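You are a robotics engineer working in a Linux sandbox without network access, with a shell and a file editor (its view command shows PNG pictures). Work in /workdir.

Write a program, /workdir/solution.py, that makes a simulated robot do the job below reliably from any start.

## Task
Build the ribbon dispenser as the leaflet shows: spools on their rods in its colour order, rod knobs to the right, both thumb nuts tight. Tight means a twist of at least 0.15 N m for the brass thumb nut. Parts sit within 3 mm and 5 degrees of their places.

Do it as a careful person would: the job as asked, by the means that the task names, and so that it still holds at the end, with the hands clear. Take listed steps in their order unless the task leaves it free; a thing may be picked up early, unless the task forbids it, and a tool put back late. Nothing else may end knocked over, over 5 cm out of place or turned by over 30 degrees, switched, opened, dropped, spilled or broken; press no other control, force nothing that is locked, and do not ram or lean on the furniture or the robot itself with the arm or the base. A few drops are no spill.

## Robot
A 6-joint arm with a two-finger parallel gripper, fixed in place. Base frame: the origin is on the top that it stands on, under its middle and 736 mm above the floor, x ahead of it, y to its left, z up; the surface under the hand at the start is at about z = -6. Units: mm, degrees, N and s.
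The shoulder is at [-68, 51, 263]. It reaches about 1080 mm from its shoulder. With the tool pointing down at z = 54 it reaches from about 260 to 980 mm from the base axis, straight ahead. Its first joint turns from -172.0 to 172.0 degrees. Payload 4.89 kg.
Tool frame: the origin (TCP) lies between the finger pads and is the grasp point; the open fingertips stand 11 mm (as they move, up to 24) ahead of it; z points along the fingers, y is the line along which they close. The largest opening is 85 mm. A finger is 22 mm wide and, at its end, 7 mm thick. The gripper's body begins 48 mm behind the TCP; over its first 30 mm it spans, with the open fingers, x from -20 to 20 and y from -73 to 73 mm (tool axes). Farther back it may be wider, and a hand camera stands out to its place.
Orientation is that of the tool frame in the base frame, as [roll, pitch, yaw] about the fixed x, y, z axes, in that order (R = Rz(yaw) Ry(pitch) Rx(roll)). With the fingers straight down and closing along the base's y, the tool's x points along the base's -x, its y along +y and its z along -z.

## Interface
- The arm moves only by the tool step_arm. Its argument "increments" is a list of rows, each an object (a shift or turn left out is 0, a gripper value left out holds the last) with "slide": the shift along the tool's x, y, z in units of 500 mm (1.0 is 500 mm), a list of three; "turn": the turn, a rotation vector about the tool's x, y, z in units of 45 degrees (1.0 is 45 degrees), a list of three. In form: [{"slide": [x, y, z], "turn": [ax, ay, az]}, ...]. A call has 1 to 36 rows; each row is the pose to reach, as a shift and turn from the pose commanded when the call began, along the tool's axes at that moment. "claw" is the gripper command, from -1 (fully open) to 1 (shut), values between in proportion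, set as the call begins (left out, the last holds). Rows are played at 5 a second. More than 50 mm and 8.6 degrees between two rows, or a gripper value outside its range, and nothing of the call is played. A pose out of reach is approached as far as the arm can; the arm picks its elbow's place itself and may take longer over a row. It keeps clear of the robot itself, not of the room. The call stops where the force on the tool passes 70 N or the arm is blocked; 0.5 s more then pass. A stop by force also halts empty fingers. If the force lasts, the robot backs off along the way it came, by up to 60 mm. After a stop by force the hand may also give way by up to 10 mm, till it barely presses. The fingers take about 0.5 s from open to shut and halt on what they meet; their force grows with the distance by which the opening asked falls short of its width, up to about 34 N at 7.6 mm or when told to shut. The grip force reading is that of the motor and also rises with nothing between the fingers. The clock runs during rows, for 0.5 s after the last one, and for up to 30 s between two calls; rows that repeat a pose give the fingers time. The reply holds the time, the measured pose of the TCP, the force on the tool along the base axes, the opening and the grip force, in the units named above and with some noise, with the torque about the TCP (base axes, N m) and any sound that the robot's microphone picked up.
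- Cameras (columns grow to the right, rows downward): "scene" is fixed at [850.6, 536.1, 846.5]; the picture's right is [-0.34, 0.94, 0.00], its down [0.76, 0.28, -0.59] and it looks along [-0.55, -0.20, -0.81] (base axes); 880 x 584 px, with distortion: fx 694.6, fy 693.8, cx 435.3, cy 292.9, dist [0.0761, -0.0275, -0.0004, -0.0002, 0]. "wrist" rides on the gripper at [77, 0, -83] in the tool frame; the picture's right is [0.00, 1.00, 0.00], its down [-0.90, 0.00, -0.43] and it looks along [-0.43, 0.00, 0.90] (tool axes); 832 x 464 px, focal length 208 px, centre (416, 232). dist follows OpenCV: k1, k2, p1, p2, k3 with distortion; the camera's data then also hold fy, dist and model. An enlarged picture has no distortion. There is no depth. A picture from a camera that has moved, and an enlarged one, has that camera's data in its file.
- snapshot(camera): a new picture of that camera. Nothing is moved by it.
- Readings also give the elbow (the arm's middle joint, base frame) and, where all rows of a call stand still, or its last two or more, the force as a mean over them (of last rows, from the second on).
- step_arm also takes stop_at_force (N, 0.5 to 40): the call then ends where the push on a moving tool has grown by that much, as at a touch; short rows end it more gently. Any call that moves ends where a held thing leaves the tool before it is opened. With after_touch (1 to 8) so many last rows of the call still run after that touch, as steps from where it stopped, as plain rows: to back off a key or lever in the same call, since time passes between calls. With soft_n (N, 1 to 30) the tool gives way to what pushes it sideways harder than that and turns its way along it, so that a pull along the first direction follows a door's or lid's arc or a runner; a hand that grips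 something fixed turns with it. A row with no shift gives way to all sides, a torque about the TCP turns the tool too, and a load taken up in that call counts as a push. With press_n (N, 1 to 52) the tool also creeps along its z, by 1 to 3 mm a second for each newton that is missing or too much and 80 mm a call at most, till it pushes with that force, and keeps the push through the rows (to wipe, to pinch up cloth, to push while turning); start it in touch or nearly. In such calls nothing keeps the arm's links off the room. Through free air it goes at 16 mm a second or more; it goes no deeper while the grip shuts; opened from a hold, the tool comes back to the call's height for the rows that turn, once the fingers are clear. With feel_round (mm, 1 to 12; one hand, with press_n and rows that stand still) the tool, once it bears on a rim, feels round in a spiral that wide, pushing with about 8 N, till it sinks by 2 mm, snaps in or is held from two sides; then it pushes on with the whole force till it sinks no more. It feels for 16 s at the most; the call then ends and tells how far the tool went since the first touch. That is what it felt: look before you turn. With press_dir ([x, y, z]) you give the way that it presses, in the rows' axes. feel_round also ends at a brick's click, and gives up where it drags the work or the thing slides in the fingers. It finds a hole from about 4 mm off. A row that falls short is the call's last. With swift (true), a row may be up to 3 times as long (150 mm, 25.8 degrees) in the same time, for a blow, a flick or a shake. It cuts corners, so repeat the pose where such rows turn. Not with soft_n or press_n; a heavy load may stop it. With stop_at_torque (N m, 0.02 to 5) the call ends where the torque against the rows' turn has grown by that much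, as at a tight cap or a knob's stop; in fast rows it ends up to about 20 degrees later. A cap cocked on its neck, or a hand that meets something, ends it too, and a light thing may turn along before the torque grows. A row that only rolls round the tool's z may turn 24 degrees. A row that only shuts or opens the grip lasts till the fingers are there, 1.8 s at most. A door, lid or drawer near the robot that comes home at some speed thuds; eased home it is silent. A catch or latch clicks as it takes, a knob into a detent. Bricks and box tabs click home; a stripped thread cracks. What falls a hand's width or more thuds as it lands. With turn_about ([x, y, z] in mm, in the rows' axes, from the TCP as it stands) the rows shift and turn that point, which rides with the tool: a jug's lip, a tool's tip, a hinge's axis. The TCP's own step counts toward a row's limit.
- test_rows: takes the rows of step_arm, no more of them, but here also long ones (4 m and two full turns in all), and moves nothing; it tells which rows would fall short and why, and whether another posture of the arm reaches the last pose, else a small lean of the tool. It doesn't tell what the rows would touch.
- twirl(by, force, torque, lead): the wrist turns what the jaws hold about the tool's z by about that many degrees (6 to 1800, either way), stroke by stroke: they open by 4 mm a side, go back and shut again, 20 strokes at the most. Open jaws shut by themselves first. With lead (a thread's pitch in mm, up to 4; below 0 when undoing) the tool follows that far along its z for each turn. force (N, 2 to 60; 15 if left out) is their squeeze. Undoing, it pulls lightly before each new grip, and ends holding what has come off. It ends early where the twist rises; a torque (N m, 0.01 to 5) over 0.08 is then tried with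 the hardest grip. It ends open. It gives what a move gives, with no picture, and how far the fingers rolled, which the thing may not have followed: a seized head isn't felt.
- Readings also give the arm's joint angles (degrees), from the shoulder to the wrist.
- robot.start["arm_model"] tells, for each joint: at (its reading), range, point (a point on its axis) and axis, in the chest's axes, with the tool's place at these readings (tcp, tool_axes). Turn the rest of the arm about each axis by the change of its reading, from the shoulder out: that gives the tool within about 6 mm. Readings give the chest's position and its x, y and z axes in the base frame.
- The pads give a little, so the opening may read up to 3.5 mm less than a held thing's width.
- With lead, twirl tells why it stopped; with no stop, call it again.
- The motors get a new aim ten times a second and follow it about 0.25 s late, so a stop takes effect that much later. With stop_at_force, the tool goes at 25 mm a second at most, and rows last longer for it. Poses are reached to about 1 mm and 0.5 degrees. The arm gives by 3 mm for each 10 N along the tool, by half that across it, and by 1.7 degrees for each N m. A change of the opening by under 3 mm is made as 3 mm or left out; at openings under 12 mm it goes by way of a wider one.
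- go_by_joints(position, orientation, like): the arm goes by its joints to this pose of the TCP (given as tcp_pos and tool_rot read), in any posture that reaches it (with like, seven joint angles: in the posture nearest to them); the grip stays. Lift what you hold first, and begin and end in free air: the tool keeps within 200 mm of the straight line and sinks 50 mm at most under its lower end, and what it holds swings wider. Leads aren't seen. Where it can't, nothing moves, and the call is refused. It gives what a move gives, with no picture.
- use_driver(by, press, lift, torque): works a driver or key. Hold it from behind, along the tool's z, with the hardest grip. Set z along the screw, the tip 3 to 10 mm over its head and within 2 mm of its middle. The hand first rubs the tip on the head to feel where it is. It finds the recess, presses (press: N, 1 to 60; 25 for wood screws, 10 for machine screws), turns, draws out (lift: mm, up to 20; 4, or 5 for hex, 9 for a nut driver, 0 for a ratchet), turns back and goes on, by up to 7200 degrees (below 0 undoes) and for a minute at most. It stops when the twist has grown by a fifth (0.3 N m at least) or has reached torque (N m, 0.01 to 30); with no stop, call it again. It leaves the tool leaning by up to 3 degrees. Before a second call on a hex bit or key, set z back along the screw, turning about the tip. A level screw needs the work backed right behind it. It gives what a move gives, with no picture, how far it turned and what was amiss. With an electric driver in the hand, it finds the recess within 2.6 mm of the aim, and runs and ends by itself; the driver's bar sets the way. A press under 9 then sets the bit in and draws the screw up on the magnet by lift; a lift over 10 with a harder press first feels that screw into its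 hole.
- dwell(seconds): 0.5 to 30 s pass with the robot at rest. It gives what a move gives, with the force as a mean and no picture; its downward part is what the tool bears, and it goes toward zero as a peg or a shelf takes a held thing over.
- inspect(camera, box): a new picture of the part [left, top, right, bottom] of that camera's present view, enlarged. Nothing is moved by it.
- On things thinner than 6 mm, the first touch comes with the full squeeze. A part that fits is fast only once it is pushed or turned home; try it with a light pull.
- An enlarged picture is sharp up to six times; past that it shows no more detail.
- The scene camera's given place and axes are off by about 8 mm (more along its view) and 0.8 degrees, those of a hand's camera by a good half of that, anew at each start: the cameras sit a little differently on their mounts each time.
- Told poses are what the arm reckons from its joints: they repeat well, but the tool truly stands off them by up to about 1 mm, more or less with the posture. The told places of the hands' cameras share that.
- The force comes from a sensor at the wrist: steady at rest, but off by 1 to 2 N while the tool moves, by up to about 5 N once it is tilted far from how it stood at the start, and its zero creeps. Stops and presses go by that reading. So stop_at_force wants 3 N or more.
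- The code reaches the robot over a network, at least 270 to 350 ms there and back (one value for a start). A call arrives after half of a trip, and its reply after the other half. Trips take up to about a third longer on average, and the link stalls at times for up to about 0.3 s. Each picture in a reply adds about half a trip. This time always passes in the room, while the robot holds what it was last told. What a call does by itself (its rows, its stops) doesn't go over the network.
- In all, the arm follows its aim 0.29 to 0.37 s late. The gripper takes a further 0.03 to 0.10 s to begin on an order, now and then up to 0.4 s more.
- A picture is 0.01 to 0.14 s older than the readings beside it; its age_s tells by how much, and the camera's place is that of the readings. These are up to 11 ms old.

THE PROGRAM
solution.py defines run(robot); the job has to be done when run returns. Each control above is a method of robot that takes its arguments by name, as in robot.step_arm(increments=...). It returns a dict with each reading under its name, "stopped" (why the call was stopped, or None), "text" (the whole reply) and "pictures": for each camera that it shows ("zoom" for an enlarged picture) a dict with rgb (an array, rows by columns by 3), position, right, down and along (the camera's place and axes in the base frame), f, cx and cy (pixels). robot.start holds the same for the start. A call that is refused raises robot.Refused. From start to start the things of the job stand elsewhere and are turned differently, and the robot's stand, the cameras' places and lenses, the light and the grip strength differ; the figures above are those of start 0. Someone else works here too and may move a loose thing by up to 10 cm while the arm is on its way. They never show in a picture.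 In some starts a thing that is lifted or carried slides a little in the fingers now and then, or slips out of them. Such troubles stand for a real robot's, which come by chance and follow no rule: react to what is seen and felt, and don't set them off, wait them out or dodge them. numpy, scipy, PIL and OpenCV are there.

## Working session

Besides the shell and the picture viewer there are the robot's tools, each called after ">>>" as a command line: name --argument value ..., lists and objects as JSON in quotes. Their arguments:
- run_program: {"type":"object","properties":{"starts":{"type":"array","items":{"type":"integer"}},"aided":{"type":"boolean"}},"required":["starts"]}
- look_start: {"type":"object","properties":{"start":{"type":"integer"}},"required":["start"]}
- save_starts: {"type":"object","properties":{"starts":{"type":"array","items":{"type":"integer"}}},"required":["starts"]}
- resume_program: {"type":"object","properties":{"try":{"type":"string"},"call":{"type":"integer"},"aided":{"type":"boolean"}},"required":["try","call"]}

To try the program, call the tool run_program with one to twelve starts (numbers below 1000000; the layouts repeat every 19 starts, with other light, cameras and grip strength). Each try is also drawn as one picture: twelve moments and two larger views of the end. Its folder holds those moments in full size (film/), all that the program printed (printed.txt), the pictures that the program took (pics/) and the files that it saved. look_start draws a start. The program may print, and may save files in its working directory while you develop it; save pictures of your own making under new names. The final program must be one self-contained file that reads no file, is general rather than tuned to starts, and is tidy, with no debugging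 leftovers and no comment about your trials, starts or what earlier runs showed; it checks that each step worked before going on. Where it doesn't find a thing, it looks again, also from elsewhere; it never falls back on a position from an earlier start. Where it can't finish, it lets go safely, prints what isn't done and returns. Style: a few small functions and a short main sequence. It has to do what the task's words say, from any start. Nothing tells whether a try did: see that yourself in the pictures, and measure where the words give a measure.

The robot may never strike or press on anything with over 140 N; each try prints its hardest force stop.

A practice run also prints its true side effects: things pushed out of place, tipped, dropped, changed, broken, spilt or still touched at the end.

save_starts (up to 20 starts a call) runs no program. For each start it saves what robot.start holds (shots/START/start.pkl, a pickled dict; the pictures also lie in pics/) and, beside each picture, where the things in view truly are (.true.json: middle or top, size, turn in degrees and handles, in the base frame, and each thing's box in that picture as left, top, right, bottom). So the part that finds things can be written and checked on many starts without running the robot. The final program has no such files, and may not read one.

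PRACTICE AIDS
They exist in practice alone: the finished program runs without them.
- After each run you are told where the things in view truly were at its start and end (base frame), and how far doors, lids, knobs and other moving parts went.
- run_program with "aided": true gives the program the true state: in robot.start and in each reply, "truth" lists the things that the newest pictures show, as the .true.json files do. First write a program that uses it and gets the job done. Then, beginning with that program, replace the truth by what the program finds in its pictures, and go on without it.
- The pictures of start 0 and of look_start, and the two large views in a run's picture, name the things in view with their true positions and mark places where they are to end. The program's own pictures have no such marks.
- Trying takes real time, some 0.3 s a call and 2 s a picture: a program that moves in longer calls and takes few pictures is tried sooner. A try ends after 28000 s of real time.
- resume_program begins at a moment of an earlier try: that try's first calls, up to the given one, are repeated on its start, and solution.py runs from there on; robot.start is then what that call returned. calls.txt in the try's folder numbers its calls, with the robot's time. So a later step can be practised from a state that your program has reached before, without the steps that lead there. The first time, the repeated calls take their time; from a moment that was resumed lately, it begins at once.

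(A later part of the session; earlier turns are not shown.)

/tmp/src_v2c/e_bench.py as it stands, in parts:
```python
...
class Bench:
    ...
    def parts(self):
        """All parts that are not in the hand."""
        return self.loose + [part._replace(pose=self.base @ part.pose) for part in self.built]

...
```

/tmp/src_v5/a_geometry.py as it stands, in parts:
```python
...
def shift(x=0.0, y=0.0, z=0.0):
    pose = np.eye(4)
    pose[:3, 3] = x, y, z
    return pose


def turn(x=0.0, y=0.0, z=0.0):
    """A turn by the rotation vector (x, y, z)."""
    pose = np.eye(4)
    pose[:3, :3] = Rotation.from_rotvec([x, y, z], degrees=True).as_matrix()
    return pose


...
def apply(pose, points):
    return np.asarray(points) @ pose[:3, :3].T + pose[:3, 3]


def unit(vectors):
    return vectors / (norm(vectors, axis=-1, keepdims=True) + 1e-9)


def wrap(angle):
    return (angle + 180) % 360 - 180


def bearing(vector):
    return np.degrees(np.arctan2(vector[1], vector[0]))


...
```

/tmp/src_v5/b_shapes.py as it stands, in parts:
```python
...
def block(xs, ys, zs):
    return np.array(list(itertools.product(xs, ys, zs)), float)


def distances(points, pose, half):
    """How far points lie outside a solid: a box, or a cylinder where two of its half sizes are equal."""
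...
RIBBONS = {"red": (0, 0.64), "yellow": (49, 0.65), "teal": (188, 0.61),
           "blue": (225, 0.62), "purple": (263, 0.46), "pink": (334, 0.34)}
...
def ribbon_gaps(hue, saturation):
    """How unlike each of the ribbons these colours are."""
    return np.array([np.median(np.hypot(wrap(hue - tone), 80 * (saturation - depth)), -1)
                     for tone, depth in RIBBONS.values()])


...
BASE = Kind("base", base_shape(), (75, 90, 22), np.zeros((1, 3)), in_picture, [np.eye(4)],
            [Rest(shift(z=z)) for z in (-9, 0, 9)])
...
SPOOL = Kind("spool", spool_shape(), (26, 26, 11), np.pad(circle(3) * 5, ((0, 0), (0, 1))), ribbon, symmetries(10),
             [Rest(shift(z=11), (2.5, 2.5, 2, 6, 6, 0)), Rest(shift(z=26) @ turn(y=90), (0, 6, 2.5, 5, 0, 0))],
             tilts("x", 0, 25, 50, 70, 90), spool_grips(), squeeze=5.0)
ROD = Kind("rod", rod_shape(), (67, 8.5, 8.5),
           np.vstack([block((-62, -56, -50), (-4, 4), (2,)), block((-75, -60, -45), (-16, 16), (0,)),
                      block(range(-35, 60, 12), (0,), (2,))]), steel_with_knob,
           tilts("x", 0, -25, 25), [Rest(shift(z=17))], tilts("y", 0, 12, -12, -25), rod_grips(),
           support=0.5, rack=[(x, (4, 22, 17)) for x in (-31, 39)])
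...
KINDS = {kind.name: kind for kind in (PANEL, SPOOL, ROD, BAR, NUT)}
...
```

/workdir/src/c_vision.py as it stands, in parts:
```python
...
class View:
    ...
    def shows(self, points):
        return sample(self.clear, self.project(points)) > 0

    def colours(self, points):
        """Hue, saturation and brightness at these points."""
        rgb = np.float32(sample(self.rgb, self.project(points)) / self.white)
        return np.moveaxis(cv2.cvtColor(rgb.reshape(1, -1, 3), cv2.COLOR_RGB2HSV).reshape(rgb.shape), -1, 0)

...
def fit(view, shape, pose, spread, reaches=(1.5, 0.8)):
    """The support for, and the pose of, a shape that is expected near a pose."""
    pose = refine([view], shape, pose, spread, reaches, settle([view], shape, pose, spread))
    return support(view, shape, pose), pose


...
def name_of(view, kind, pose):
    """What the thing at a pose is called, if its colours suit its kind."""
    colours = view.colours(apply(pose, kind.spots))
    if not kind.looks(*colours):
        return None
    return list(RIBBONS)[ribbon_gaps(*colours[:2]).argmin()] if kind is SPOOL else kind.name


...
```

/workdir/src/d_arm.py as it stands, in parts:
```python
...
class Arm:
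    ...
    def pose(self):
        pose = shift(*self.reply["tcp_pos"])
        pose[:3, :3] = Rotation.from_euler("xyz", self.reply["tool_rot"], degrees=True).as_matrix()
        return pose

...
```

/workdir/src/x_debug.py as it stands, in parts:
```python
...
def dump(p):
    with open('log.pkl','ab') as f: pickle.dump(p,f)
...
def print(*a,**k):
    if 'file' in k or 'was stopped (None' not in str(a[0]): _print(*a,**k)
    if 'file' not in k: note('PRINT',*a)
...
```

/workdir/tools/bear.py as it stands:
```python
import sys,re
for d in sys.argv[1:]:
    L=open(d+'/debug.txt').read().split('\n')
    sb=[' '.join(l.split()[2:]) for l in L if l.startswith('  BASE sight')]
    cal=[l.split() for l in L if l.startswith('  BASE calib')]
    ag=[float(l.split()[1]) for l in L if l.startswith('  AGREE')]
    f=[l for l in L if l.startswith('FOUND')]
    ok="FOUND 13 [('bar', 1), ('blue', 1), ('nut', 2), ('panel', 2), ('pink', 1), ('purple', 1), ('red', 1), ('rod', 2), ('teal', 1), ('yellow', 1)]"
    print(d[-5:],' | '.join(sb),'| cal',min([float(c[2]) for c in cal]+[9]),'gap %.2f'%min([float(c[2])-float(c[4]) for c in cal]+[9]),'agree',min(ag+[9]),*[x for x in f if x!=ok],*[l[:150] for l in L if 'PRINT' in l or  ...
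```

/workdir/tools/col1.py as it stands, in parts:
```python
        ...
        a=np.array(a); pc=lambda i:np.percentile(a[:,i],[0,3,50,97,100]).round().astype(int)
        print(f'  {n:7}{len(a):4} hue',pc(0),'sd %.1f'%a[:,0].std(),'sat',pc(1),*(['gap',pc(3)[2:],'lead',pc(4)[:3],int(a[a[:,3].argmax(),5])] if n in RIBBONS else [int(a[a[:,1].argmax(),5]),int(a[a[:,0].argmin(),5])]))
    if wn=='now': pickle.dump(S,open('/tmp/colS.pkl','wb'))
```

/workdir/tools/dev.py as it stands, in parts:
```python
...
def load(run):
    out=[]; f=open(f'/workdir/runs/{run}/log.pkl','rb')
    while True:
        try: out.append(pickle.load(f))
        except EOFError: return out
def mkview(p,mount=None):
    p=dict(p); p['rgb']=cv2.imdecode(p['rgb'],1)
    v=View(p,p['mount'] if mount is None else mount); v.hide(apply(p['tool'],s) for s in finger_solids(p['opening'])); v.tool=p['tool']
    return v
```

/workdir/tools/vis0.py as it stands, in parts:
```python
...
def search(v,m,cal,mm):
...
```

>>> run_program --starts '[7036,7021,7087,7055,7071,7086,7013,7057,7017,7069,7073,7032]' --aided true

```text
start 7036: the program ran to its end; ended at 73 s after 32 calls; force stops 0; side effects: none; picture: runs/064_start7036/film.png
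truly, at the start (base frame, mm): green side panel middle [79.0, 370.0, 34.0], turned 52.0 degrees; green side panel middle [113.0, 413.0, 34.0], turned 52.0 degrees; spool rod middle [299.0, 635.0, 19.0], turned -128.0 degrees; spool rod middle [333.0, 678.0, 19.0], turned -128.0 degrees; pink ribbon spool middle [155.0, 272.0, 13.0], turned 52.0 degrees; red ribbon spool middle [462.0, 607.0, 13.0], turned -65.0 degrees; yellow ribbon spool middle [459.0, 497.0, 13.0], turned 52.0 degrees; teal ribbon spool middle [294.0, 243.0, 13.0], turned -167.0 degrees; purple ribbon spool middle [396.0, 554.0, 13.0], turned 52.0 degrees; blue ribbon spool middle [233.0, 316.0, 13.0], turned 165.0 degrees; guide bar middle [365.0, 724.0, 18.0], turned 142.0 degrees; brass thumb nut middle [346.0, 370.0, 9.0], turned 52.0 degrees; brass thumb nut middle [390.0, 425.0, 9.0], turned 52.0 degrees; dispenser base middle [250.0, 490.0, 27.0], turned 52.0 degrees; cream work board middle [270.0, 475.0, 7.0], turned 52.0 degrees; leaflet middle [28.0, 670.0, 129.0], turned 55.0 degrees
truly, at the end (base frame, mm): green side panel middle [79.0, 370.0, 34.0], turned 52.0 degrees; green side panel middle [113.0, 413.0, 34.0], turned 52.0 degrees; spool rod middle [299.0, 635.0, 19.0], turned -128.0 degrees; spool rod middle [333.0, 678.0, 19.0], turned -128.0 degrees; pink ribbon spool middle [155.0, 272.0, 13.0], turned 52.0 degrees; red ribbon spool middle [462.0, 607.0, 13.0], turned -65.0 degrees; yellow ribbon spool middle [459.0, 497.0, 13.0], turned 52.0 degrees; teal ribbon spool middle [294.0, 243.0, 13.0], turned -167.0 degrees; purple ribbon spool middle [396.0, 554.0, 13.0], turned 52.0 degrees; blue ribbon spool middle [233.0, 316.0, 13.0], turned 165.0 degrees; guide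 bar middle [365.0, 724.0, 18.0], turned 142.0 degrees; brass thumb nut middle [346.0, 370.0, 9.0], turned 52.0 degrees; brass thumb nut middle [390.0, 425.0, 9.0], turned 52.0 degrees; dispenser base middle [250.0, 490.0, 27.0], turned 52.0 degrees; cream work board middle [270.0, 475.0, 7.0], turned 52.0 degrees; leaflet middle [28.0, 670.0, 129.0], turned 55.0 degrees

start 7021: the program ran to its end; ended at 73 s after 32 calls; force stops 0; side effects: none; picture: runs/064_start7021/film.png
truly, at the start (base frame, mm): green side panel middle [328.0, 201.0, 30.0], turned 5.0 degrees; green side panel middle [383.0, 206.0, 30.0], turned 5.0 degrees; spool rod middle [672.0, 223.0, 16.0], turned -175.0 degrees; spool rod middle [727.0, 227.0, 16.0], turned -175.0 degrees; pink ribbon spool middle [309.0, 79.0, 10.0], turned 5.0 degrees; red ribbon spool middle [773.0, 105.0, 10.0], turned 5.0 degrees; yellow ribbon spool middle [653.0, 11.0, 10.0], turned 159.0 degrees; teal ribbon spool middle [420.0, -55.0, 8.0], turned -9.0 degrees; purple ribbon spool middle [679.0, 97.0, 10.0], turned 5.0 degrees; blue ribbon spool middle [398.0, 92.0, 10.0], turned 5.0 degrees; guide bar middle [782.0, 236.0, 15.0], turned 95.0 degrees; brass thumb nut middle [467.0, 24.0, 6.0], turned -123.0 degrees; brass thumb nut middle [571.0, 42.0, 6.0], turned -106.0 degrees; dispenser base middle [533.0, 159.0, 24.0], turned 5.0 degrees; cream work board middle [535.0, 134.0, 4.0], turned 5.0 degrees; leaflet middle [567.0, 455.0, 125.0], turned 4.0 degrees
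truly, at the end (base frame, mm): green side panel middle [328.0, 201.0, 30.0], turned 5.0 degrees; green side panel middle [383.0, 206.0, 30.0], turned 5.0 degrees; spool rod middle [672.0, 223.0, 16.0], turned -175.0 degrees; spool rod middle [727.0, 227.0, 16.0], turned -175.0 degrees; pink ribbon spool middle [309.0, 79.0, 10.0], turned 5.0 degrees; red ribbon spool middle [773.0, 105.0, 10.0], turned 5.0 degrees; yellow ribbon spool middle [653.0, 11.0, 10.0], turned 159.0 degrees; teal ribbon spool middle [420.0, -55.0, 8.0], turned -9.0 degrees; purple ribbon spool middle [679.0, 97.0, 10.0], turned 5.0 degrees; blue ribbon spool middle [398.0, 92.0, 10.0], turned 5.0 degrees; guide bar middle [782.0, 236.0, 15.0], turned 95.0 degrees; brass thumb nut middle [467.0, 24.0, 6.0], turned -123.0 degrees; brass thumb nut middle [571.0, 42.0, 6.0], turned -106.0 degrees; dispenser base middle [533.0, 159.0, 24.0], turned 5.0 degrees; cream work board middle [535.0, 134.0, 4.0], turned 5.0 degrees; leaflet middle [567.0, 455.0, 125.0], turned 4.0 degrees

start 7087: the program ran to its end; ended at 73 s after 32 calls; force stops 0; side effects: none; picture: runs/064_start7087/film.png
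truly, at the start (base frame, mm): green side panel middle [134.0, 359.0, 33.0], turned 42.0 degrees; green side panel middle [174.0, 396.0, 33.0], turned 42.0 degrees; spool rod middle [394.0, 585.0, 19.0], turned -138.0 degrees; spool rod middle [434.0, 622.0, 19.0], turned -138.0 degrees; pink ribbon spool middle [192.0, 251.0, 13.0], turned 42.0 degrees; red ribbon spool middle [546.0, 553.0, 13.0], turned 42.0 degrees; yellow ribbon spool middle [529.0, 423.0, 13.0], turned 42.0 degrees; teal ribbon spool middle [338.0, 204.0, 13.0], turned -118.0 degrees; purple ribbon spool middle [476.0, 489.0, 13.0], turned 42.0 degrees; blue ribbon spool middle [255.0, 315.0, 13.0], turned 42.0 degrees; guide bar middle [473.0, 663.0, 18.0], turned 132.0 degrees; brass thumb nut middle [358.0, 281.0, 9.0], turned 78.0 degrees; brass thumb nut middle [398.0, 350.0, 9.0], turned -116.0 degrees; dispenser base middle [322.0, 450.0, 27.0], turned 42.0 degrees; cream work board middle [339.0, 432.0, 7.0], turned 42.0 degrees
truly, at the end (base frame, mm): green side panel middle [134.0, 359.0, 33.0], turned 42.0 degrees; green side panel middle [174.0, 396.0, 33.0], turned 42.0 degrees; spool rod middle [394.0, 585.0, 19.0], turned -138.0 degrees; spool rod middle [434.0, 622.0, 19.0], turned -138.0 degrees; pink ribbon spool middle [192.0, 251.0, 13.0], turned 42.0 degrees; red ribbon spool middle [546.0, 553.0, 13.0], turned 42.0 degrees; yellow ribbon spool middle [529.0, 423.0, 13.0], turned 42.0 degrees; teal ribbon spool middle [338.0, 204.0, 13.0], turned -118.0 degrees; purple ribbon spool middle [476.0, 489.0, 13.0], turned 42.0 degrees; blue ribbon spool middle [255.0, 315.0, 13.0], turned 42.0 degrees; guide bar middle [473.0, 663.0, 18.0], turned 132.0 degrees; brass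 thumb nut middle [358.0, 281.0, 9.0], turned 78.0 degrees; brass thumb nut middle [398.0, 350.0, 9.0], turned -116.0 degrees; dispenser base middle [322.0, 450.0, 27.0], turned 42.0 degrees; cream work board middle [339.0, 432.0, 7.0], turned 42.0 degrees; leaflet middle [100.0, 621.0, 128.0], turned 38.0 degrees

start 7055: the program ran to its end; ended at 71 s after 32 calls; force stops 0; side effects: none; picture: runs/064_start7055/film.png
truly, at the start (base frame, mm): green side panel middle [79.0, 370.0, 30.0], turned 52.0 degrees; green side panel middle [113.0, 413.0, 30.0], turned 52.0 degrees; spool rod middle [299.0, 635.0, 16.0], turned -128.0 degrees; spool rod middle [333.0, 678.0, 16.0], turned -128.0 degrees; pink ribbon spool middle [155.0, 272.0, 10.0], turned 52.0 degrees; red ribbon spool middle [462.0, 607.0, 10.0], turned -65.0 degrees; yellow ribbon spool middle [459.0, 497.0, 10.0], turned 52.0 degrees; teal ribbon spool middle [294.0, 243.0, 10.0], turned -167.0 degrees; purple ribbon spool middle [396.0, 554.0, 10.0], turned 52.0 degrees; blue ribbon spool middle [233.0, 316.0, 10.0], turned 165.0 degrees; guide bar middle [365.0, 724.0, 15.0], turned 142.0 degrees; brass thumb nut middle [346.0, 370.0, 6.0], turned 52.0 degrees; brass thumb nut middle [390.0, 425.0, 6.0], turned 52.0 degrees; dispenser base middle [250.0, 490.0, 24.0], turned 52.0 degrees; cream work board middle [270.0, 475.0, 4.0], turned 52.0 degrees; leaflet middle [28.0, 670.0, 125.0], turned 55.0 degrees
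truly, at the end (base frame, mm): green side panel middle [79.0, 370.0, 30.0], turned 52.0 degrees; green side panel middle [113.0, 413.0, 30.0], turned 52.0 degrees; spool rod middle [299.0, 635.0, 16.0], turned -128.0 degrees; spool rod middle [333.0, 678.0, 16.0], turned -128.0 degrees; pink ribbon spool middle [155.0, 272.0, 10.0], turned 52.0 degrees; red ribbon spool middle [462.0, 607.0, 10.0], turned -65.0 degrees; yellow ribbon spool middle [459.0, 497.0, 10.0], turned 52.0 degrees; teal ribbon spool middle [294.0, 243.0, 10.0], turned -167.0 degrees; purple ribbon spool middle [396.0, 554.0, 10.0], turned 52.0 degrees; blue ribbon spool middle [233.0, 316.0, 10.0], turned 165.0 degrees; guide bar middle [365.0, 724.0, 15.0], turned 142.0 degrees; brass thumb nut middle [346.0, 370.0, 6.0], turned 52.0 degrees; brass thumb nut middle [390.0, 425.0, 6.0], turned 52.0 degrees; dispenser base middle [250.0, 490.0, 24.0], turned 52.0 degrees; cream work board middle [270.0, 475.0, 4.0], turned 52.0 degrees; leaflet middle [28.0, 670.0, 125.0], turned 55.0 degrees

start 7071: the program ran to its end; ended at 75 s after 32 calls; force stops 0; side effects: none; picture: runs/064_start7071/film.png
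truly, at the start (base frame, mm): green side panel middle [107.0, 359.0, 33.0], turned 48.0 degrees; green side panel middle [144.0, 400.0, 33.0], turned 48.0 degrees; spool rod middle [345.0, 608.0, 18.0], turned -132.0 degrees; spool rod middle [382.0, 649.0, 18.0], turned -132.0 degrees; pink ribbon spool middle [176.0, 256.0, 12.0], turned 48.0 degrees; red ribbon spool middle [499.0, 590.0, 12.0], turned 48.0 degrees; yellow ribbon spool middle [495.0, 459.0, 12.0], turned 48.0 degrees; teal ribbon spool middle [325.0, 246.0, 12.0], turned 87.0 degrees; purple ribbon spool middle [436.0, 520.0, 12.0], turned 48.0 degrees; blue ribbon spool middle [217.0, 325.0, 12.0], turned -147.0 degrees; guide bar middle [417.0, 693.0, 18.0], turned 138.0 degrees; brass thumb nut middle [365.0, 347.0, 9.0], turned -111.0 degrees; brass thumb nut middle [411.0, 428.0, 9.0], turned -140.0 degrees; dispenser base middle [286.0, 467.0, 26.0], turned 48.0 degrees; leaflet middle [53.0, 617.0, 128.0], turned 50.0 degrees; cream work board middle [304.0, 450.0, 6.0], turned 48.0 degrees
truly, at the end (base frame, mm): green side panel middle [107.0, 359.0, 33.0], turned 48.0 degrees; green side panel middle [144.0, 400.0, 33.0], turned 48.0 degrees; spool rod middle [345.0, 608.0, 18.0], turned -132.0 degrees; spool rod middle [382.0, 649.0, 18.0], turned -132.0 degrees; pink ribbon spool middle [176.0, 256.0, 12.0], turned 48.0 degrees; red ribbon spool middle [499.0, 590.0, 12.0], turned 48.0 degrees; yellow ribbon spool middle [495.0, 459.0, 12.0], turned 48.0 degrees; teal ribbon spool middle [325.0, 246.0, 12.0], turned 87.0 degrees; purple ribbon spool middle [436.0, 520.0, 12.0], turned 48.0 degrees; blue ribbon spool middle [217.0, 325.0, 12.0], turned -147.0 degrees; guide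 bar middle [417.0, 693.0, 18.0], turned 138.0 degrees; brass thumb nut middle [365.0, 347.0, 9.0], turned -111.0 degrees; brass thumb nut middle [411.0, 428.0, 9.0], turned -140.0 degrees; dispenser base middle [286.0, 467.0, 26.0], turned 48.0 degrees; cream work board middle [304.0, 450.0, 6.0], turned 48.0 degrees; leaflet middle [53.0, 617.0, 128.0], turned 50.0 degrees

start 7086: the program ran to its end; ended at 75 s after 32 calls; force stops 0; side effects: none; picture: runs/064_start7086/film.png
truly, at the start (base frame, mm): green side panel middle [134.0, 352.0, 33.0], turned 40.0 degrees; green side panel middle [176.0, 388.0, 33.0], turned 40.0 degrees; spool rod middle [402.0, 569.0, 19.0], turned -140.0 degrees; spool rod middle [444.0, 604.0, 19.0], turned -140.0 degrees; pink ribbon spool middle [189.0, 242.0, 13.0], turned 40.0 degrees; red ribbon spool middle [552.0, 507.0, 13.0], turned 166.0 degrees; yellow ribbon spool middle [532.0, 402.0, 13.0], turned 40.0 degrees; teal ribbon spool middle [324.0, 223.0, 13.0], turned 35.0 degrees; purple ribbon spool middle [480.0, 470.0, 13.0], turned 40.0 degrees; blue ribbon spool middle [262.0, 290.0, 13.0], turned 177.0 degrees; guide bar middle [484.0, 643.0, 18.0], turned 130.0 degrees; brass thumb nut middle [387.0, 260.0, 9.0], turned 52.0 degrees; brass thumb nut middle [475.0, 356.0, 9.0], turned -73.0 degrees
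truly, at the end (base frame, mm): green side panel middle [134.0, 352.0, 33.0], turned 40.0 degrees; green side panel middle [176.0, 388.0, 33.0], turned 40.0 degrees; spool rod middle [402.0, 569.0, 19.0], turned -140.0 degrees; spool rod middle [444.0, 604.0, 19.0], turned -140.0 degrees; pink ribbon spool middle [189.0, 242.0, 13.0], turned 40.0 degrees; red ribbon spool middle [552.0, 507.0, 13.0], turned 166.0 degrees; yellow ribbon spool middle [532.0, 402.0, 13.0], turned 40.0 degrees; teal ribbon spool middle [324.0, 223.0, 13.0], turned 35.0 degrees; purple ribbon spool middle [480.0, 470.0, 13.0], turned 40.0 degrees; blue ribbon spool middle [262.0, 290.0, 13.0], turned 177.0 degrees; guide bar middle [484.0, 643.0, 18.0], turned 130.0 degrees; brass thumb nut middle [387.0, 260.0, 9.0], turned 52.0 degrees; brass thumb nut middle [475.0, 356.0, 9.0], turned -73.0 degrees; dispenser base middle [325.0, 436.0, 27.0], turned 40.0 degrees; cream work board middle [341.0, 417.0, 7.0], turned 40.0 degrees; leaflet middle [149.0, 653.0, 128.0], turned 44.0 degrees

start 7013: the program ran to its end; ended at 72 s after 32 calls; force stops 0; side effects: none; picture: runs/064_start7013/film.png
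truly, at the start (base frame, mm): green side panel middle [134.0, 360.0, 30.0], turned 43.0 degrees; green side panel middle [174.0, 397.0, 30.0], turned 43.0 degrees; spool rod middle [391.0, 588.0, 16.0], turned -137.0 degrees; spool rod middle [431.0, 626.0, 16.0], turned -137.0 degrees; pink ribbon spool middle [194.0, 252.0, 10.0], turned 43.0 degrees; red ribbon spool middle [543.0, 558.0, 10.0], turned 43.0 degrees; yellow ribbon spool middle [503.0, 417.0, 10.0], turned 154.0 degrees; teal ribbon spool middle [294.0, 173.0, 10.0], turned -9.0 degrees; purple ribbon spool middle [474.0, 493.0, 10.0], turned 43.0 degrees; blue ribbon spool middle [275.0, 291.0, 10.0], turned 18.0 degrees; guide bar middle [469.0, 667.0, 15.0], turned 133.0 degrees; brass thumb nut middle [372.0, 333.0, 6.0], turned -105.0 degrees; brass thumb nut middle [443.0, 333.0, 6.0], turned -145.0 degrees; dispenser base middle [321.0, 453.0, 24.0], turned 43.0 degrees; cream work board middle [338.0, 434.0, 4.0], turned 43.0 degrees; leaflet middle [174.0, 695.0, 125.0], turned 42.0 degrees
truly, at the end (base frame, mm): green side panel middle [134.0, 360.0, 30.0], turned 43.0 degrees; green side panel middle [174.0, 397.0, 30.0], turned 43.0 degrees; spool rod middle [391.0, 588.0, 16.0], turned -137.0 degrees; spool rod middle [431.0, 626.0, 16.0], turned -137.0 degrees; pink ribbon spool middle [194.0, 252.0, 10.0], turned 43.0 degrees; red ribbon spool middle [543.0, 558.0, 10.0], turned 43.0 degrees; yellow ribbon spool middle [503.0, 417.0, 10.0], turned 154.0 degrees; teal ribbon spool middle [294.0, 173.0, 10.0], turned -9.0 degrees; purple ribbon spool middle [474.0, 493.0, 10.0], turned 43.0 degrees; blue ribbon spool middle [275.0, 291.0, 10.0], turned 18.0 degrees; guide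 bar middle [469.0, 667.0, 15.0], turned 133.0 degrees; brass thumb nut middle [372.0, 333.0, 6.0], turned -105.0 degrees; brass thumb nut middle [443.0, 333.0, 6.0], turned -145.0 degrees; dispenser base middle [321.0, 453.0, 24.0], turned 43.0 degrees; cream work board middle [338.0, 434.0, 4.0], turned 43.0 degrees; leaflet middle [174.0, 695.0, 125.0], turned 42.0 degrees

start 7057: the program ran to its end; ended at 76 s after 32 calls; force stops 0; side effects: none; picture: runs/064_start7057/film.png
truly, at the start (base frame, mm): green side panel middle [347.0, 197.0, 31.0], turned 1.0 degrees; green side panel middle [402.0, 198.0, 31.0], turned 1.0 degrees; spool rod middle [692.0, 195.0, 16.0], turned -179.0 degrees; spool rod middle [747.0, 196.0, 16.0], turned -179.0 degrees; pink ribbon spool middle [320.0, 76.0, 11.0], turned 1.0 degrees; red ribbon spool middle [785.0, 70.0, 11.0], turned 1.0 degrees; yellow ribbon spool middle [687.0, -17.0, 11.0], turned 1.0 degrees; teal ribbon spool middle [413.0, -44.0, 11.0], turned 161.0 degrees; purple ribbon spool middle [690.0, 69.0, 11.0], turned 1.0 degrees; blue ribbon spool middle [399.0, 40.0, 11.0], turned 62.0 degrees; guide bar middle [802.0, 201.0, 16.0], turned 91.0 degrees; brass thumb nut middle [493.0, -11.0, 7.0], turned -99.0 degrees; brass thumb nut middle [586.0, -9.0, 7.0], turned 1.0 degrees; dispenser base middle [548.0, 141.0, 25.0], turned 1.0 degrees; cream work board middle [549.0, 116.0, 5.0], turned 1.0 degrees; leaflet middle [659.0, 408.0, 126.0], turned 2.0 degrees
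truly, at the end (base frame, mm): green side panel middle [347.0, 197.0, 31.0], turned 1.0 degrees; green side panel middle [402.0, 198.0, 31.0], turned 1.0 degrees; spool rod middle [692.0, 195.0, 16.0], turned -179.0 degrees; spool rod middle [747.0, 196.0, 16.0], turned -179.0 degrees; pink ribbon spool middle [320.0, 76.0, 11.0], turned 1.0 degrees; red ribbon spool middle [785.0, 70.0, 11.0], turned 1.0 degrees; yellow ribbon spool middle [687.0, -17.0, 11.0], turned 1.0 degrees; teal ribbon spool middle [413.0, -44.0, 11.0], turned 161.0 degrees; purple ribbon spool middle [690.0, 69.0, 11.0], turned 1.0 degrees; blue ribbon spool middle [399.0, 40.0, 11.0], turned 62.0 degrees; guide bar middle [802.0, 201.0, 16.0], turned 91.0 degrees; brass thumb nut middle [493.0, -11.0, 7.0], turned -99.0 degrees; brass thumb nut middle [586.0, -9.0, 7.0], turned 1.0 degrees; dispenser base middle [548.0, 141.0, 25.0], turned 1.0 degrees; cream work board middle [549.0, 116.0, 5.0], turned 1.0 degrees; leaflet middle [659.0, 408.0, 126.0], turned 2.0 degrees

start 7017: the program ran to its end; ended at 74 s after 32 calls; force stops 0; side effects: none; picture: runs/064_start7017/film.png
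truly, at the start (base frame, mm): green side panel middle [318.0, 206.0, 36.0], turned 7.0 degrees; green side panel middle [372.0, 212.0, 36.0], turned 7.0 degrees; spool rod middle [661.0, 238.0, 22.0], turned -173.0 degrees; spool rod middle [715.0, 244.0, 22.0], turned -173.0 degrees; pink ribbon spool middle [302.0, 83.0, 16.0], turned 7.0 degrees; red ribbon spool middle [756.0, 103.0, 16.0], turned -110.0 degrees; yellow ribbon spool middle [676.0, 27.0, 16.0], turned 7.0 degrees; teal ribbon spool middle [380.0, -36.0, 16.0], turned 148.0 degrees; purple ribbon spool middle [671.0, 112.0, 16.0], turned 7.0 degrees; blue ribbon spool middle [388.0, 59.0, 16.0], turned 120.0 degrees; guide bar middle [770.0, 255.0, 21.0], turned 97.0 degrees; brass thumb nut middle [506.0, 17.0, 12.0], turned 7.0 degrees; brass thumb nut middle [576.0, 25.0, 12.0], turned 7.0 degrees; leaflet middle [493.0, 454.0, 131.0], turned 10.0 degrees; dispenser base middle [523.0, 170.0, 30.0], turned 7.0 degrees; cream work board middle [526.0, 145.0, 10.0], turned 7.0 degrees
truly, at the end (base frame, mm): green side panel middle [318.0, 206.0, 36.0], turned 7.0 degrees; green side panel middle [372.0, 212.0, 36.0], turned 7.0 degrees; spool rod middle [661.0, 238.0, 22.0], turned -173.0 degrees; spool rod middle [715.0, 244.0, 22.0], turned -173.0 degrees; pink ribbon spool middle [302.0, 83.0, 16.0], turned 7.0 degrees; red ribbon spool middle [756.0, 103.0, 16.0], turned -110.0 degrees; yellow ribbon spool middle [676.0, 27.0, 16.0], turned 7.0 degrees; teal ribbon spool middle [380.0, -36.0, 16.0], turned 148.0 degrees; purple ribbon spool middle [671.0, 112.0, 16.0], turned 7.0 degrees; blue ribbon spool middle [388.0, 59.0, 16.0], turned 120.0 degrees; guide bar middle [770.0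, 255.0, 21.0], turned 97.0 degrees; brass thumb nut middle [506.0, 17.0, 12.0], turned 7.0 degrees; brass thumb nut middle [576.0, 25.0, 12.0], turned 7.0 degrees; dispenser base middle [523.0, 170.0, 30.0], turned 7.0 degrees; cream work board middle [526.0, 145.0, 10.0], turned 7.0 degrees; leaflet middle [493.0, 454.0, 131.0], turned 10.0 degrees

start 7069: the program ran to its end; ended at 74 s after 32 calls; force stops 0; side effects: none; picture: runs/064_start7069/film.png
truly, at the start (base frame, mm): green side panel middle [91.0, 360.0, 37.0], turned 48.0 degrees; green side panel middle [128.0, 401.0, 37.0], turned 48.0 degrees; spool rod middle [328.0, 610.0, 23.0], turned -132.0 degrees; spool rod middle [365.0, 651.0, 23.0], turned -132.0 degrees; pink ribbon spool middle [160.0, 258.0, 17.0], turned 48.0 degrees; red ribbon spool middle [482.0, 594.0, 17.0], turned 48.0 degrees; yellow ribbon spool middle [479.0, 462.0, 17.0], turned 48.0 degrees; teal ribbon spool middle [249.0, 245.0, 17.0], turned -18.0 degrees; purple ribbon spool middle [419.0, 523.0, 17.0], turned 48.0 degrees; blue ribbon spool middle [217.0, 328.0, 17.0], turned 48.0 degrees; guide bar middle [399.0, 695.0, 22.0], turned 138.0 degrees; brass thumb nut middle [338.0, 312.0, 13.0], turned -66.0 degrees; brass thumb nut middle [410.0, 425.0, 13.0], turned -107.0 degrees; dispenser base middle [270.0, 469.0, 31.0], turned 48.0 degrees; cream work board middle [288.0, 452.0, 11.0], turned 48.0 degrees
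truly, at the end (base frame, mm): green side panel middle [91.0, 360.0, 37.0], turned 48.0 degrees; green side panel middle [128.0, 401.0, 37.0], turned 48.0 degrees; spool rod middle [328.0, 610.0, 23.0], turned -132.0 degrees; spool rod middle [365.0, 651.0, 23.0], turned -132.0 degrees; pink ribbon spool middle [160.0, 258.0, 17.0], turned 48.0 degrees; red ribbon spool middle [482.0, 594.0, 17.0], turned 48.0 degrees; yellow ribbon spool middle [479.0, 462.0, 17.0], turned 48.0 degrees; teal ribbon spool middle [249.0, 245.0, 17.0], turned -18.0 degrees; purple ribbon spool middle [419.0, 523.0, 17.0], turned 48.0 degrees; blue ribbon spool middle [217.0, 328.0, 17.0], turned 48.0 degrees; guide bar middle [399.0, 695.0, 22.0], turned 138.0 degrees; brass thumb nut middle [338.0, 312.0, 13.0], turned -66.0 degrees; brass thumb nut middle [410.0, 425.0, 13.0], turned -107.0 degrees; dispenser base middle [270.0, 469.0, 31.0], turned 48.0 degrees; cream work board middle [288.0, 452.0, 11.0], turned 48.0 degrees; leaflet middle [100.0, 713.0, 132.0], turned 47.0 degrees

start 7073: the program ran to its end; ended at 73 s after 32 calls; force stops 0; side effects: none; picture: runs/064_start7073/film.png
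truly, at the start (base frame, mm): green side panel middle [82.0, 374.0, 31.0], turned 48.0 degrees; green side panel middle [119.0, 415.0, 31.0], turned 48.0 degrees; spool rod middle [319.0, 624.0, 16.0], turned -132.0 degrees; spool rod middle [356.0, 664.0, 16.0], turned -132.0 degrees; pink ribbon spool middle [151.0, 271.0, 10.0], turned 48.0 degrees; red ribbon spool middle [458.0, 597.0, 10.0], turned 99.0 degrees; yellow ribbon spool middle [470.0, 475.0, 10.0], turned 48.0 degrees; teal ribbon spool middle [333.0, 267.0, 10.0], turned 37.0 degrees; purple ribbon spool middle [410.0, 536.0, 10.0], turned 48.0 degrees; blue ribbon spool middle [207.0, 342.0, 10.0], turned 48.0 degrees; guide bar middle [390.0, 708.0, 16.0], turned 138.0 degrees; brass thumb nut middle [289.0, 334.0, 7.0], turned -144.0 degrees; brass thumb nut middle [354.0, 388.0, 7.0], turned -178.0 degrees; leaflet middle [15.0, 648.0, 126.0], turned 43.0 degrees; dispenser base middle [260.0, 482.0, 24.0], turned 48.0 degrees; cream work board middle [279.0, 466.0, 4.0], turned 48.0 degrees
truly, at the end (base frame, mm): green side panel middle [82.0, 374.0, 31.0], turned 48.0 degrees; green side panel middle [119.0, 415.0, 31.0], turned 48.0 degrees; spool rod middle [319.0, 624.0, 16.0], turned -132.0 degrees; spool rod middle [356.0, 664.0, 16.0], turned -132.0 degrees; pink ribbon spool middle [151.0, 271.0, 10.0], turned 48.0 degrees; red ribbon spool middle [458.0, 597.0, 10.0], turned 99.0 degrees; yellow ribbon spool middle [470.0, 475.0, 10.0], turned 48.0 degrees; teal ribbon spool middle [333.0, 267.0, 10.0], turned 37.0 degrees; purple ribbon spool middle [410.0, 536.0, 10.0], turned 48.0 degrees; blue ribbon spool middle [207.0, 342.0, 10.0], turned 48.0 degrees; guide bar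 middle [390.0, 708.0, 16.0], turned 138.0 degrees; brass thumb nut middle [289.0, 334.0, 7.0], turned -144.0 degrees; brass thumb nut middle [354.0, 388.0, 7.0], turned -178.0 degrees; dispenser base middle [260.0, 482.0, 24.0], turned 48.0 degrees; cream work board middle [279.0, 466.0, 4.0], turned 48.0 degrees; leaflet middle [15.0, 648.0, 126.0], turned 43.0 degrees

start 7032: the program ran to its end; ended at 72 s after 32 calls; force stops 0; side effects: none; picture: runs/064_start7032/film.png
truly, at the start (base frame, mm): green side panel middle [134.0, 360.0, 36.0], turned 43.0 degrees; green side panel middle [174.0, 397.0, 36.0], turned 43.0 degrees; spool rod middle [391.0, 588.0, 21.0], turned -137.0 degrees; spool rod middle [431.0, 626.0, 21.0], turned -137.0 degrees; pink ribbon spool middle [194.0, 252.0, 15.0], turned 43.0 degrees; red ribbon spool middle [543.0, 558.0, 15.0], turned 43.0 degrees; yellow ribbon spool middle [503.0, 417.0, 15.0], turned 154.0 degrees; teal ribbon spool middle [294.0, 173.0, 15.0], turned -9.0 degrees; purple ribbon spool middle [474.0, 493.0, 15.0], turned 43.0 degrees; blue ribbon spool middle [275.0, 291.0, 15.0], turned 18.0 degrees; guide bar middle [469.0, 667.0, 20.0], turned 133.0 degrees; brass thumb nut middle [372.0, 333.0, 11.0], turned -105.0 degrees; brass thumb nut middle [443.0, 333.0, 11.0], turned -145.0 degrees; leaflet middle [174.0, 695.0, 131.0], turned 42.0 degrees; dispenser base middle [321.0, 453.0, 29.0], turned 43.0 degrees; cream work board middle [338.0, 434.0, 9.0], turned 43.0 degrees
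truly, at the end (base frame, mm): green side panel middle [134.0, 360.0, 36.0], turned 43.0 degrees; green side panel middle [174.0, 397.0, 36.0], turned 43.0 degrees; spool rod middle [391.0, 588.0, 21.0], turned -137.0 degrees; spool rod middle [431.0, 626.0, 21.0], turned -137.0 degrees; pink ribbon spool middle [194.0, 252.0, 15.0], turned 43.0 degrees; red ribbon spool middle [543.0, 558.0, 15.0], turned 43.0 degrees; yellow ribbon spool middle [503.0, 417.0, 15.0], turned 154.0 degrees; teal ribbon spool middle [294.0, 173.0, 15.0], turned -9.0 degrees; purple ribbon spool middle [474.0, 493.0, 15.0], turned 43.0 degrees; blue ribbon spool middle [275.0, 291.0, 15.0], turned 18.0 degrees; guide bar middle [469.0, 667.0, 20.0], turned 133.0 degrees; brass thumb nut middle [372.0, 333.0, 11.0], turned -105.0 degrees; brass thumb nut middle [443.0, 333.0, 11.0], turned -145.0 degrees; dispenser base middle [321.0, 453.0, 29.0], turned 43.0 degrees; cream work board middle [338.0, 434.0, 9.0], turned 43.0 degrees; leaflet middle [174.0, 695.0, 131.0], turned 42.0 degrees
```

```bash
cd /workdir && python3 tools/bear.py runs/059_*; cat > tools/col3.py <<'EOF'
# collects (picture, name, pose) for laid-out parts in the first three surveys of aided runs
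exec(open('/workdir/tools/dev.py').read())
from multiprocessing import Pool
import re
cv2.setNumThreads(1)
def short(n):
    for k in list(RIBBONS)+['panel','rod','bar','nut']:
        if k in n.split(): return k
def one(run):
    f=open(run,'rb'); out=[]; n=0
    while len(out)<3 and n<16:
        try: p=pickle.load(f)
        except Exception: break
        if 'rgb' not in p: continue
        n+=1
        if not p.get('truth') or p.get('board') is None or np.allclose(p['mount'],np.eye(4)) or p['held'] is not None or p['tool'][2,3]-p['board'][2,3]<205: continue
        v=mkview(p); T=p['board']; parts=[]
        ray=v.pose[:3,:3]@np.r_[((416,232)-v.centre)/v.focal,1]; g=v.pose[:3,3]+ray*(T[2,3]-v.pose[2,3])/ray[2]
        for t in p['truth']:
            nm=short(t['name']); c=np.array(t['centre'])
            if not nm or norm(c[:2]-g[:2])>165 or distances(np.r_[c[:2],T[2,3]],T,BASE.half)<0 or not v.shows(c+unit(block(*[(-1,1)]*2,(0,)))*30).all() or (t['tilt']>10 and nm!='rod'): continue
            k=KINDS.get(nm,SPOOL); u,q=fit(v,k.shape,shift(*c)@turn(z=bearing(T[:,0])+90),(1,1,.5,0,0,1)); parts.append((nm,q,u))
        out.append(dict(p=p,parts=parts,g=g,start=int(re.search(r'start(\d+)',run).group(1))))
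    return out
with Pool(2) as pool: R=pool.map(one,sorted(glob.glob('/workdir/runs/*/log.pkl')))
best={r[0]['start']:r for r in R if len(r)==3}
pickle.dump([x for r in best.values() for x in r],open('/tmp/col3.pkl','wb')); print(len(best),sorted(best))
EOF
OMP_NUM_THREADS=1 python3 tools/col3.py
```

```text
45 [0, 1, 2, 3, 4, 5, 6, 7, 8, 9, 10, 11, 12, 13, 14, 16, 17, 2005, 2025, 2045, 2065, 2085, 4082, 4103, 4111, 4161, 4205, 5025, 6001, 6002, 6003, 6004, 6005, 7013, 7017, 7021, 7032, 7036, 7055, 7057, 7069, 7071, 7073, 7086, 7087]Traceback (most recent call last):
  File "/workdir/tools/bear.py", line 3, in <module>
    L=open(d+'/debug.txt').read().split('\n')
      ~~~~^^^^^^^^^^^^^^^^
FileNotFoundError: [Errno 2] No such file or directory: 'runs/059_*/debug.txt'
```

```bash
cd /workdir && python3 tools/bear.py runs/064_*; cat > tools/col4.py <<'EOF'
exec(open('/workdir/tools/dev.py').read())
R=pickle.load(open('/tmp/col3.pkl','rb'))
def w_all(rgb):
    p=np.float32(rgb[::8,::8].reshape(-1,3)); p=np.vstack([p[p.min(1)>60],np.ones(3)]); return np.median(p/p.mean(1,keepdims=True),0)
def w_bright(rgb):
    p=np.float32(rgb[::8,::8].reshape(-1,3)); p=np.vstack([p[(p.min(1)>60)&(p.max(1)<250)],np.ones(3)]); p=p[p.min(1)>=np.median(p.min(1))]; return np.median(p/p.mean(1,keepdims=True),0)
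V=[mkview(r['p']) for r in R]
for wn,wf in (('now',white_of),('all',w_all),('bright',w_bright)):
    S={}
    for r,v in zip(R,V):
        v.white=wf(v.rgb)
        for n,q,u in r['parts']:
            k=KINDS.get(n,SPOOL); h,s,b=v.colours(apply(q,k.spots)); ok=name_of(v,k,q)==n
            if k is ROD: dark=np.sort(b[:6])[4]/min(0.48*b.max(),0.6*b[12:].max()); h,s,b=h[12:],s[12:],b[12:]
            if n in RIBBONS: h=RIBBONS[n][0]+wrap(h-RIBBONS[n][0])
            g=ribbon_gaps(h,s); own=list(RIBBONS).index(n) if n in RIBBONS else 0
            S.setdefault(n,[]).append((np.median(h),100*np.median(s),np.median(b),g[own] if k is not ROD else 100*dark,np.delete(g,own).min()-g[own],int(r['start']),100*u,ok,h.min(),h.max(),100*s.min(),100*s.max()))
    print(wn)
    for n,a in S.items():
        a=np.array(a); pc=lambda i:np.percentile(a[:,i],[0,3,50,97,100]).round().astype(int)
        print(f'  {n:7}{len(a):4} hue',pc(0),'sd %.1f'%a[:,0].std(),'sat',pc(1),*(['gap',pc(3)[2:],'lead',pc(4)[:3],int(a[a[:,3].argmax(),5])] if n in RIBBONS else ['dark',pc(3)[2:]] if n=='rod' else [pc(8)[:2],pc(9)[3:],pc(10)[:2],pc(11)[3:]]),*(['sup',pc(6)[:3]] if wn=='now' else []),'bad',a[a[:,7]==0,5].astype(int))
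EOF
python3 tools/col4.py
```

```text
t7013 0.92 flip 0.63 other 0.53@61 [11.1 -7.7 3.4] | 0.96 flip 0.56 other 0.56@49 [ 3.7 -0.5 -2.4] | cal 0.9 gap 0.22 agree 0.85
t7017 0.87 flip 0.68 other 0.00@198 [-8.1 -8.4 -1. ] | 0.98 flip 0.60 other 0.60@50 [ 3.4 -8.8 -1.1] | cal 0.88 gap 0.18 agree 0.83 FOUND 14 [('bar', 1), ('blue', 1), ('nut', 2), ('panel', 2), ('pink', 1), ('purple', 1), ('red', 1), ('rod', 3), ('teal', 1), ('yellow', 1)]
t7021 0.79 flip 0.64 other 0.63@52 [19. 15.7 10.1] | 0.96 flip 0.58 other 0.58@52 [ 8.3 -4.2 -9.7] | cal 0.82 gap 0.18 agree 0.77
t7032 0.91 flip 0.65 other 0.56@61 | 0.99 flip 0.60 other 0.60@49 [-5. -1.1 -0.1] | cal 0.92 gap 0.24 agree 0.84
t7036 0.89 flip 0.75 other 0.62@40 [13.8 -7.2 -7. ] | 0.98 flip 0.58 other 0.58@48 [-5.5 -3.1 0.6] | cal 0.89 gap 0.19 agree 0.89
t7055 0.85 flip 0.67 other 0.54@60 [15.7 -8.2 -6.2] | 0.96 flip 0.59 other 0.59@50 [ 4.5 -5.9 -4.4] | cal 0.89 gap 0.17 agree 0.89
t7057 0.89 flip 0.64 other 0.63@40 [-13.4 -8.8 -11.4] | 0.99 flip 0.60 other 0.60@50 [-0.4 4.1 0.7] | cal 0.91 gap 0.19 agree 0.88
t7069 0.88 flip 0.68 other 0.50@72 [ 8.9 2.1 -13.9] | 0.92 flip 0.59 other 0.59@51 [-2.1 2.5 1.2] | cal 0.9 gap 0.18 agree 0.82
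t7071 0.91 flip 0.63 other 0.63@42 [7.7 4.8 8.9] | 0.97 flip 0.59 other 0.59@50 [ 3.3 -1.3 -4.2] | cal 0.88 gap 0.18 agree 0.88
t7073 0.89 flip 0.65 other 0.65@40 [-8.1 7.1 6.8] | 0.94 flip 0.60 other 0.57@51 [ 3.8 -1.5 4.5] | cal 0.88 gap 0.21 agree 0.86
t7086 0.91 flip 0.69 other 0.52@61 | 0.96 flip 0.58 other 0.58@49 [-4.9 0.3 6.5] | cal 0.91 gap 0.17 agree 0.86
t7087 0.94 flip 0.65 other 0.53@60 [1.1 7. 9.3] | 0.96 flip 0.55 other 0.55@50 [-7.2 1.4 4.3] | cal 0.89 gap 0.21 agree 0.86
now
  rod      84 hue [206 210 218 231 240] sd 6.3 sat [ 4  4  8 11 11] dark [56 74 91] sup [59 65 86] bad []
  red      42 hue [-10  -9  -3   7   8] sd 4.4 sat [57 59 64 70 74] gap [ 5 10 11] lead [19 20 30] 7071 sup [83 85 96] bad []
  yellow   56 hue [42 44 48 52 54] sd 2.4 sat [55 58 67 76 77] gap [ 5 11 12] lead [31 38 43] 7087 sup [72 72 78] bad []
  purple   84 hue [253 254 262 268 276] sd 4.0 sat [42 43 47 52 53] gap [ 4 10 13] lead [20 22 37] 5025 sup [71 73 85] bad []
  bar      42 hue [209 212 220 231 234] sd 5.1 sat [ 3  5 10 13 14] [201 204] [240 253] [2 4] [15 17] sup [83 90 96] bad []
  blue     60 hue [221 222 225 228 228] sd 1.6 sat [54 57 62 65 68] gap [2 5 6] lead [29 30 34] 7069 sup [75 77 85] bad []
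  nut     100 hue [  3  16  37  46 355] sd 33.0 sat [ 6 11 33 69 83] [ 3 16] [ 46 355] [ 6 11] [69 83] sup [71 74 92] bad []
  panel    89 hue [126 141 160 169 171] sd 8.1 sat [24 24 28 33 35] [125 136] [173 177] [22 23] [36 38] sup [49 50 60] bad [6005]
  pink     47 hue [317 317 330 341 343] sd 6.0 sat [23 26 33 36 37] gap [ 5 17 17] lead [22 25 34] 4 sup [78 80 87] bad []
  teal     29 hue [175 178 188 192 193] sd 4.0 sat [52 55 61 67 68] gap [ 4 11 14] lead [24 27 35] 6005 sup [68 69 83] bad []
all
  rod      84 hue [206 210 219 231 239] sd 6.3 sat [ 4  4  8 11 11] dark [56 74 91] bad []
  red      42 hue [-10  -9  -3   7   8] sd 4.4 sat [57 59 64 70 74] gap [ 5 10 11] lead [19 20 30] 7071 bad []
  yellow   56 hue [42 44 48 52 54] sd 2.4 sat [55 58 67 77 77] gap [ 5 11 12] lead [31 37 43] 7087 bad []
  purple   84 hue [253 254 263 269 278] sd 4.2 sat [42 43 47 52 53] gap [ 4 10 15] lead [20 22 37] 5025 bad []
  bar      42 hue [209 212 220 231 234] sd 5.1 sat [ 3  5 10 13 14] [201 204] [240 253] [2 4] [15 17] bad []
  blue     60 hue [221 222 225 228 228] sd 1.6 sat [53 57 62 65 68] gap [3 5 7] lead [29 30 34] 7069 bad []
  nut     100 hue [  5  16  37  46 356] sd 33.0 sat [ 7 11 33 69 83] [ 5 16] [ 46 356] [ 7 11] [69 83] bad []
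  panel    89 hue [126 140 160 169 171] sd 8.2 sat [24 24 28 33 35] [125 135] [173 177] [22 23] [36 38] bad [6005]
  pink     47 hue [319 319 330 341 342] sd 5.8 sat [23 27 33 36 37] gap [ 5 15 16] lead [23 24 34] 4 bad []
  teal     29 hue [175 178 188 192 193] sd 4.0 sat [51 55 61 67 68] gap [ 4 11 14] lead [24 28 35] 6005 bad []
bright
  rod      84 hue [180 210 219 241 321] sd 14.1 sat [ 1  2  6 11 12] dark [56 74 90] bad []
  red      42 hue [-10  -9  -3   7   8] sd 4.5 sat [57 59 65 71 74] gap [ 4 10 11] lead [19 19 30] 7071 bad []
  yellow   56 hue [42 43 48 51 52] sd 2.4 sat [56 58 68 77 79] gap [ 5 12 13] lead [30 36 42] 7087 bad []
  purple   84 hue [254 255 263 272 278] sd 4.3 sat [42 42 47 52 52] gap [ 4 10 15] lead [20 24 38] 5025 bad []
  bar      42 hue [ 10 210 220 232 234] sd 32.4 sat [ 2  3  9 12 14] [  3 204] [261 342] [1 2] [13 16] bad []
  blue     60 hue [221 222 225 228 228] sd 1.6 sat [54 55 62 66 68] gap [3 5 6] lead [30 31 34] 7069 bad []
  nut     100 hue [  9  16  37  46 358] sd 33.2 sat [ 8 11 33 69 84] [ 9 16] [ 46 358] [ 8 11] [69 84] bad []
  panel    89 hue [123 140 158 170 171] sd 8.2 sat [22 24 28 34 35] [121 134] [175 177] [21 22] [36 38] bad [6005]
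  pink     47 hue [318 319 332 341 343] sd 5.9 sat [24 27 33 36 37] gap [ 4 15 16] lead [22 24 33] 4 bad []
  teal     29 hue [177 179 188 192 193] sd 3.8 sat [52 54 60 68 68] gap [ 4 10 13] lead [25 27 35] 6005 bad []
```

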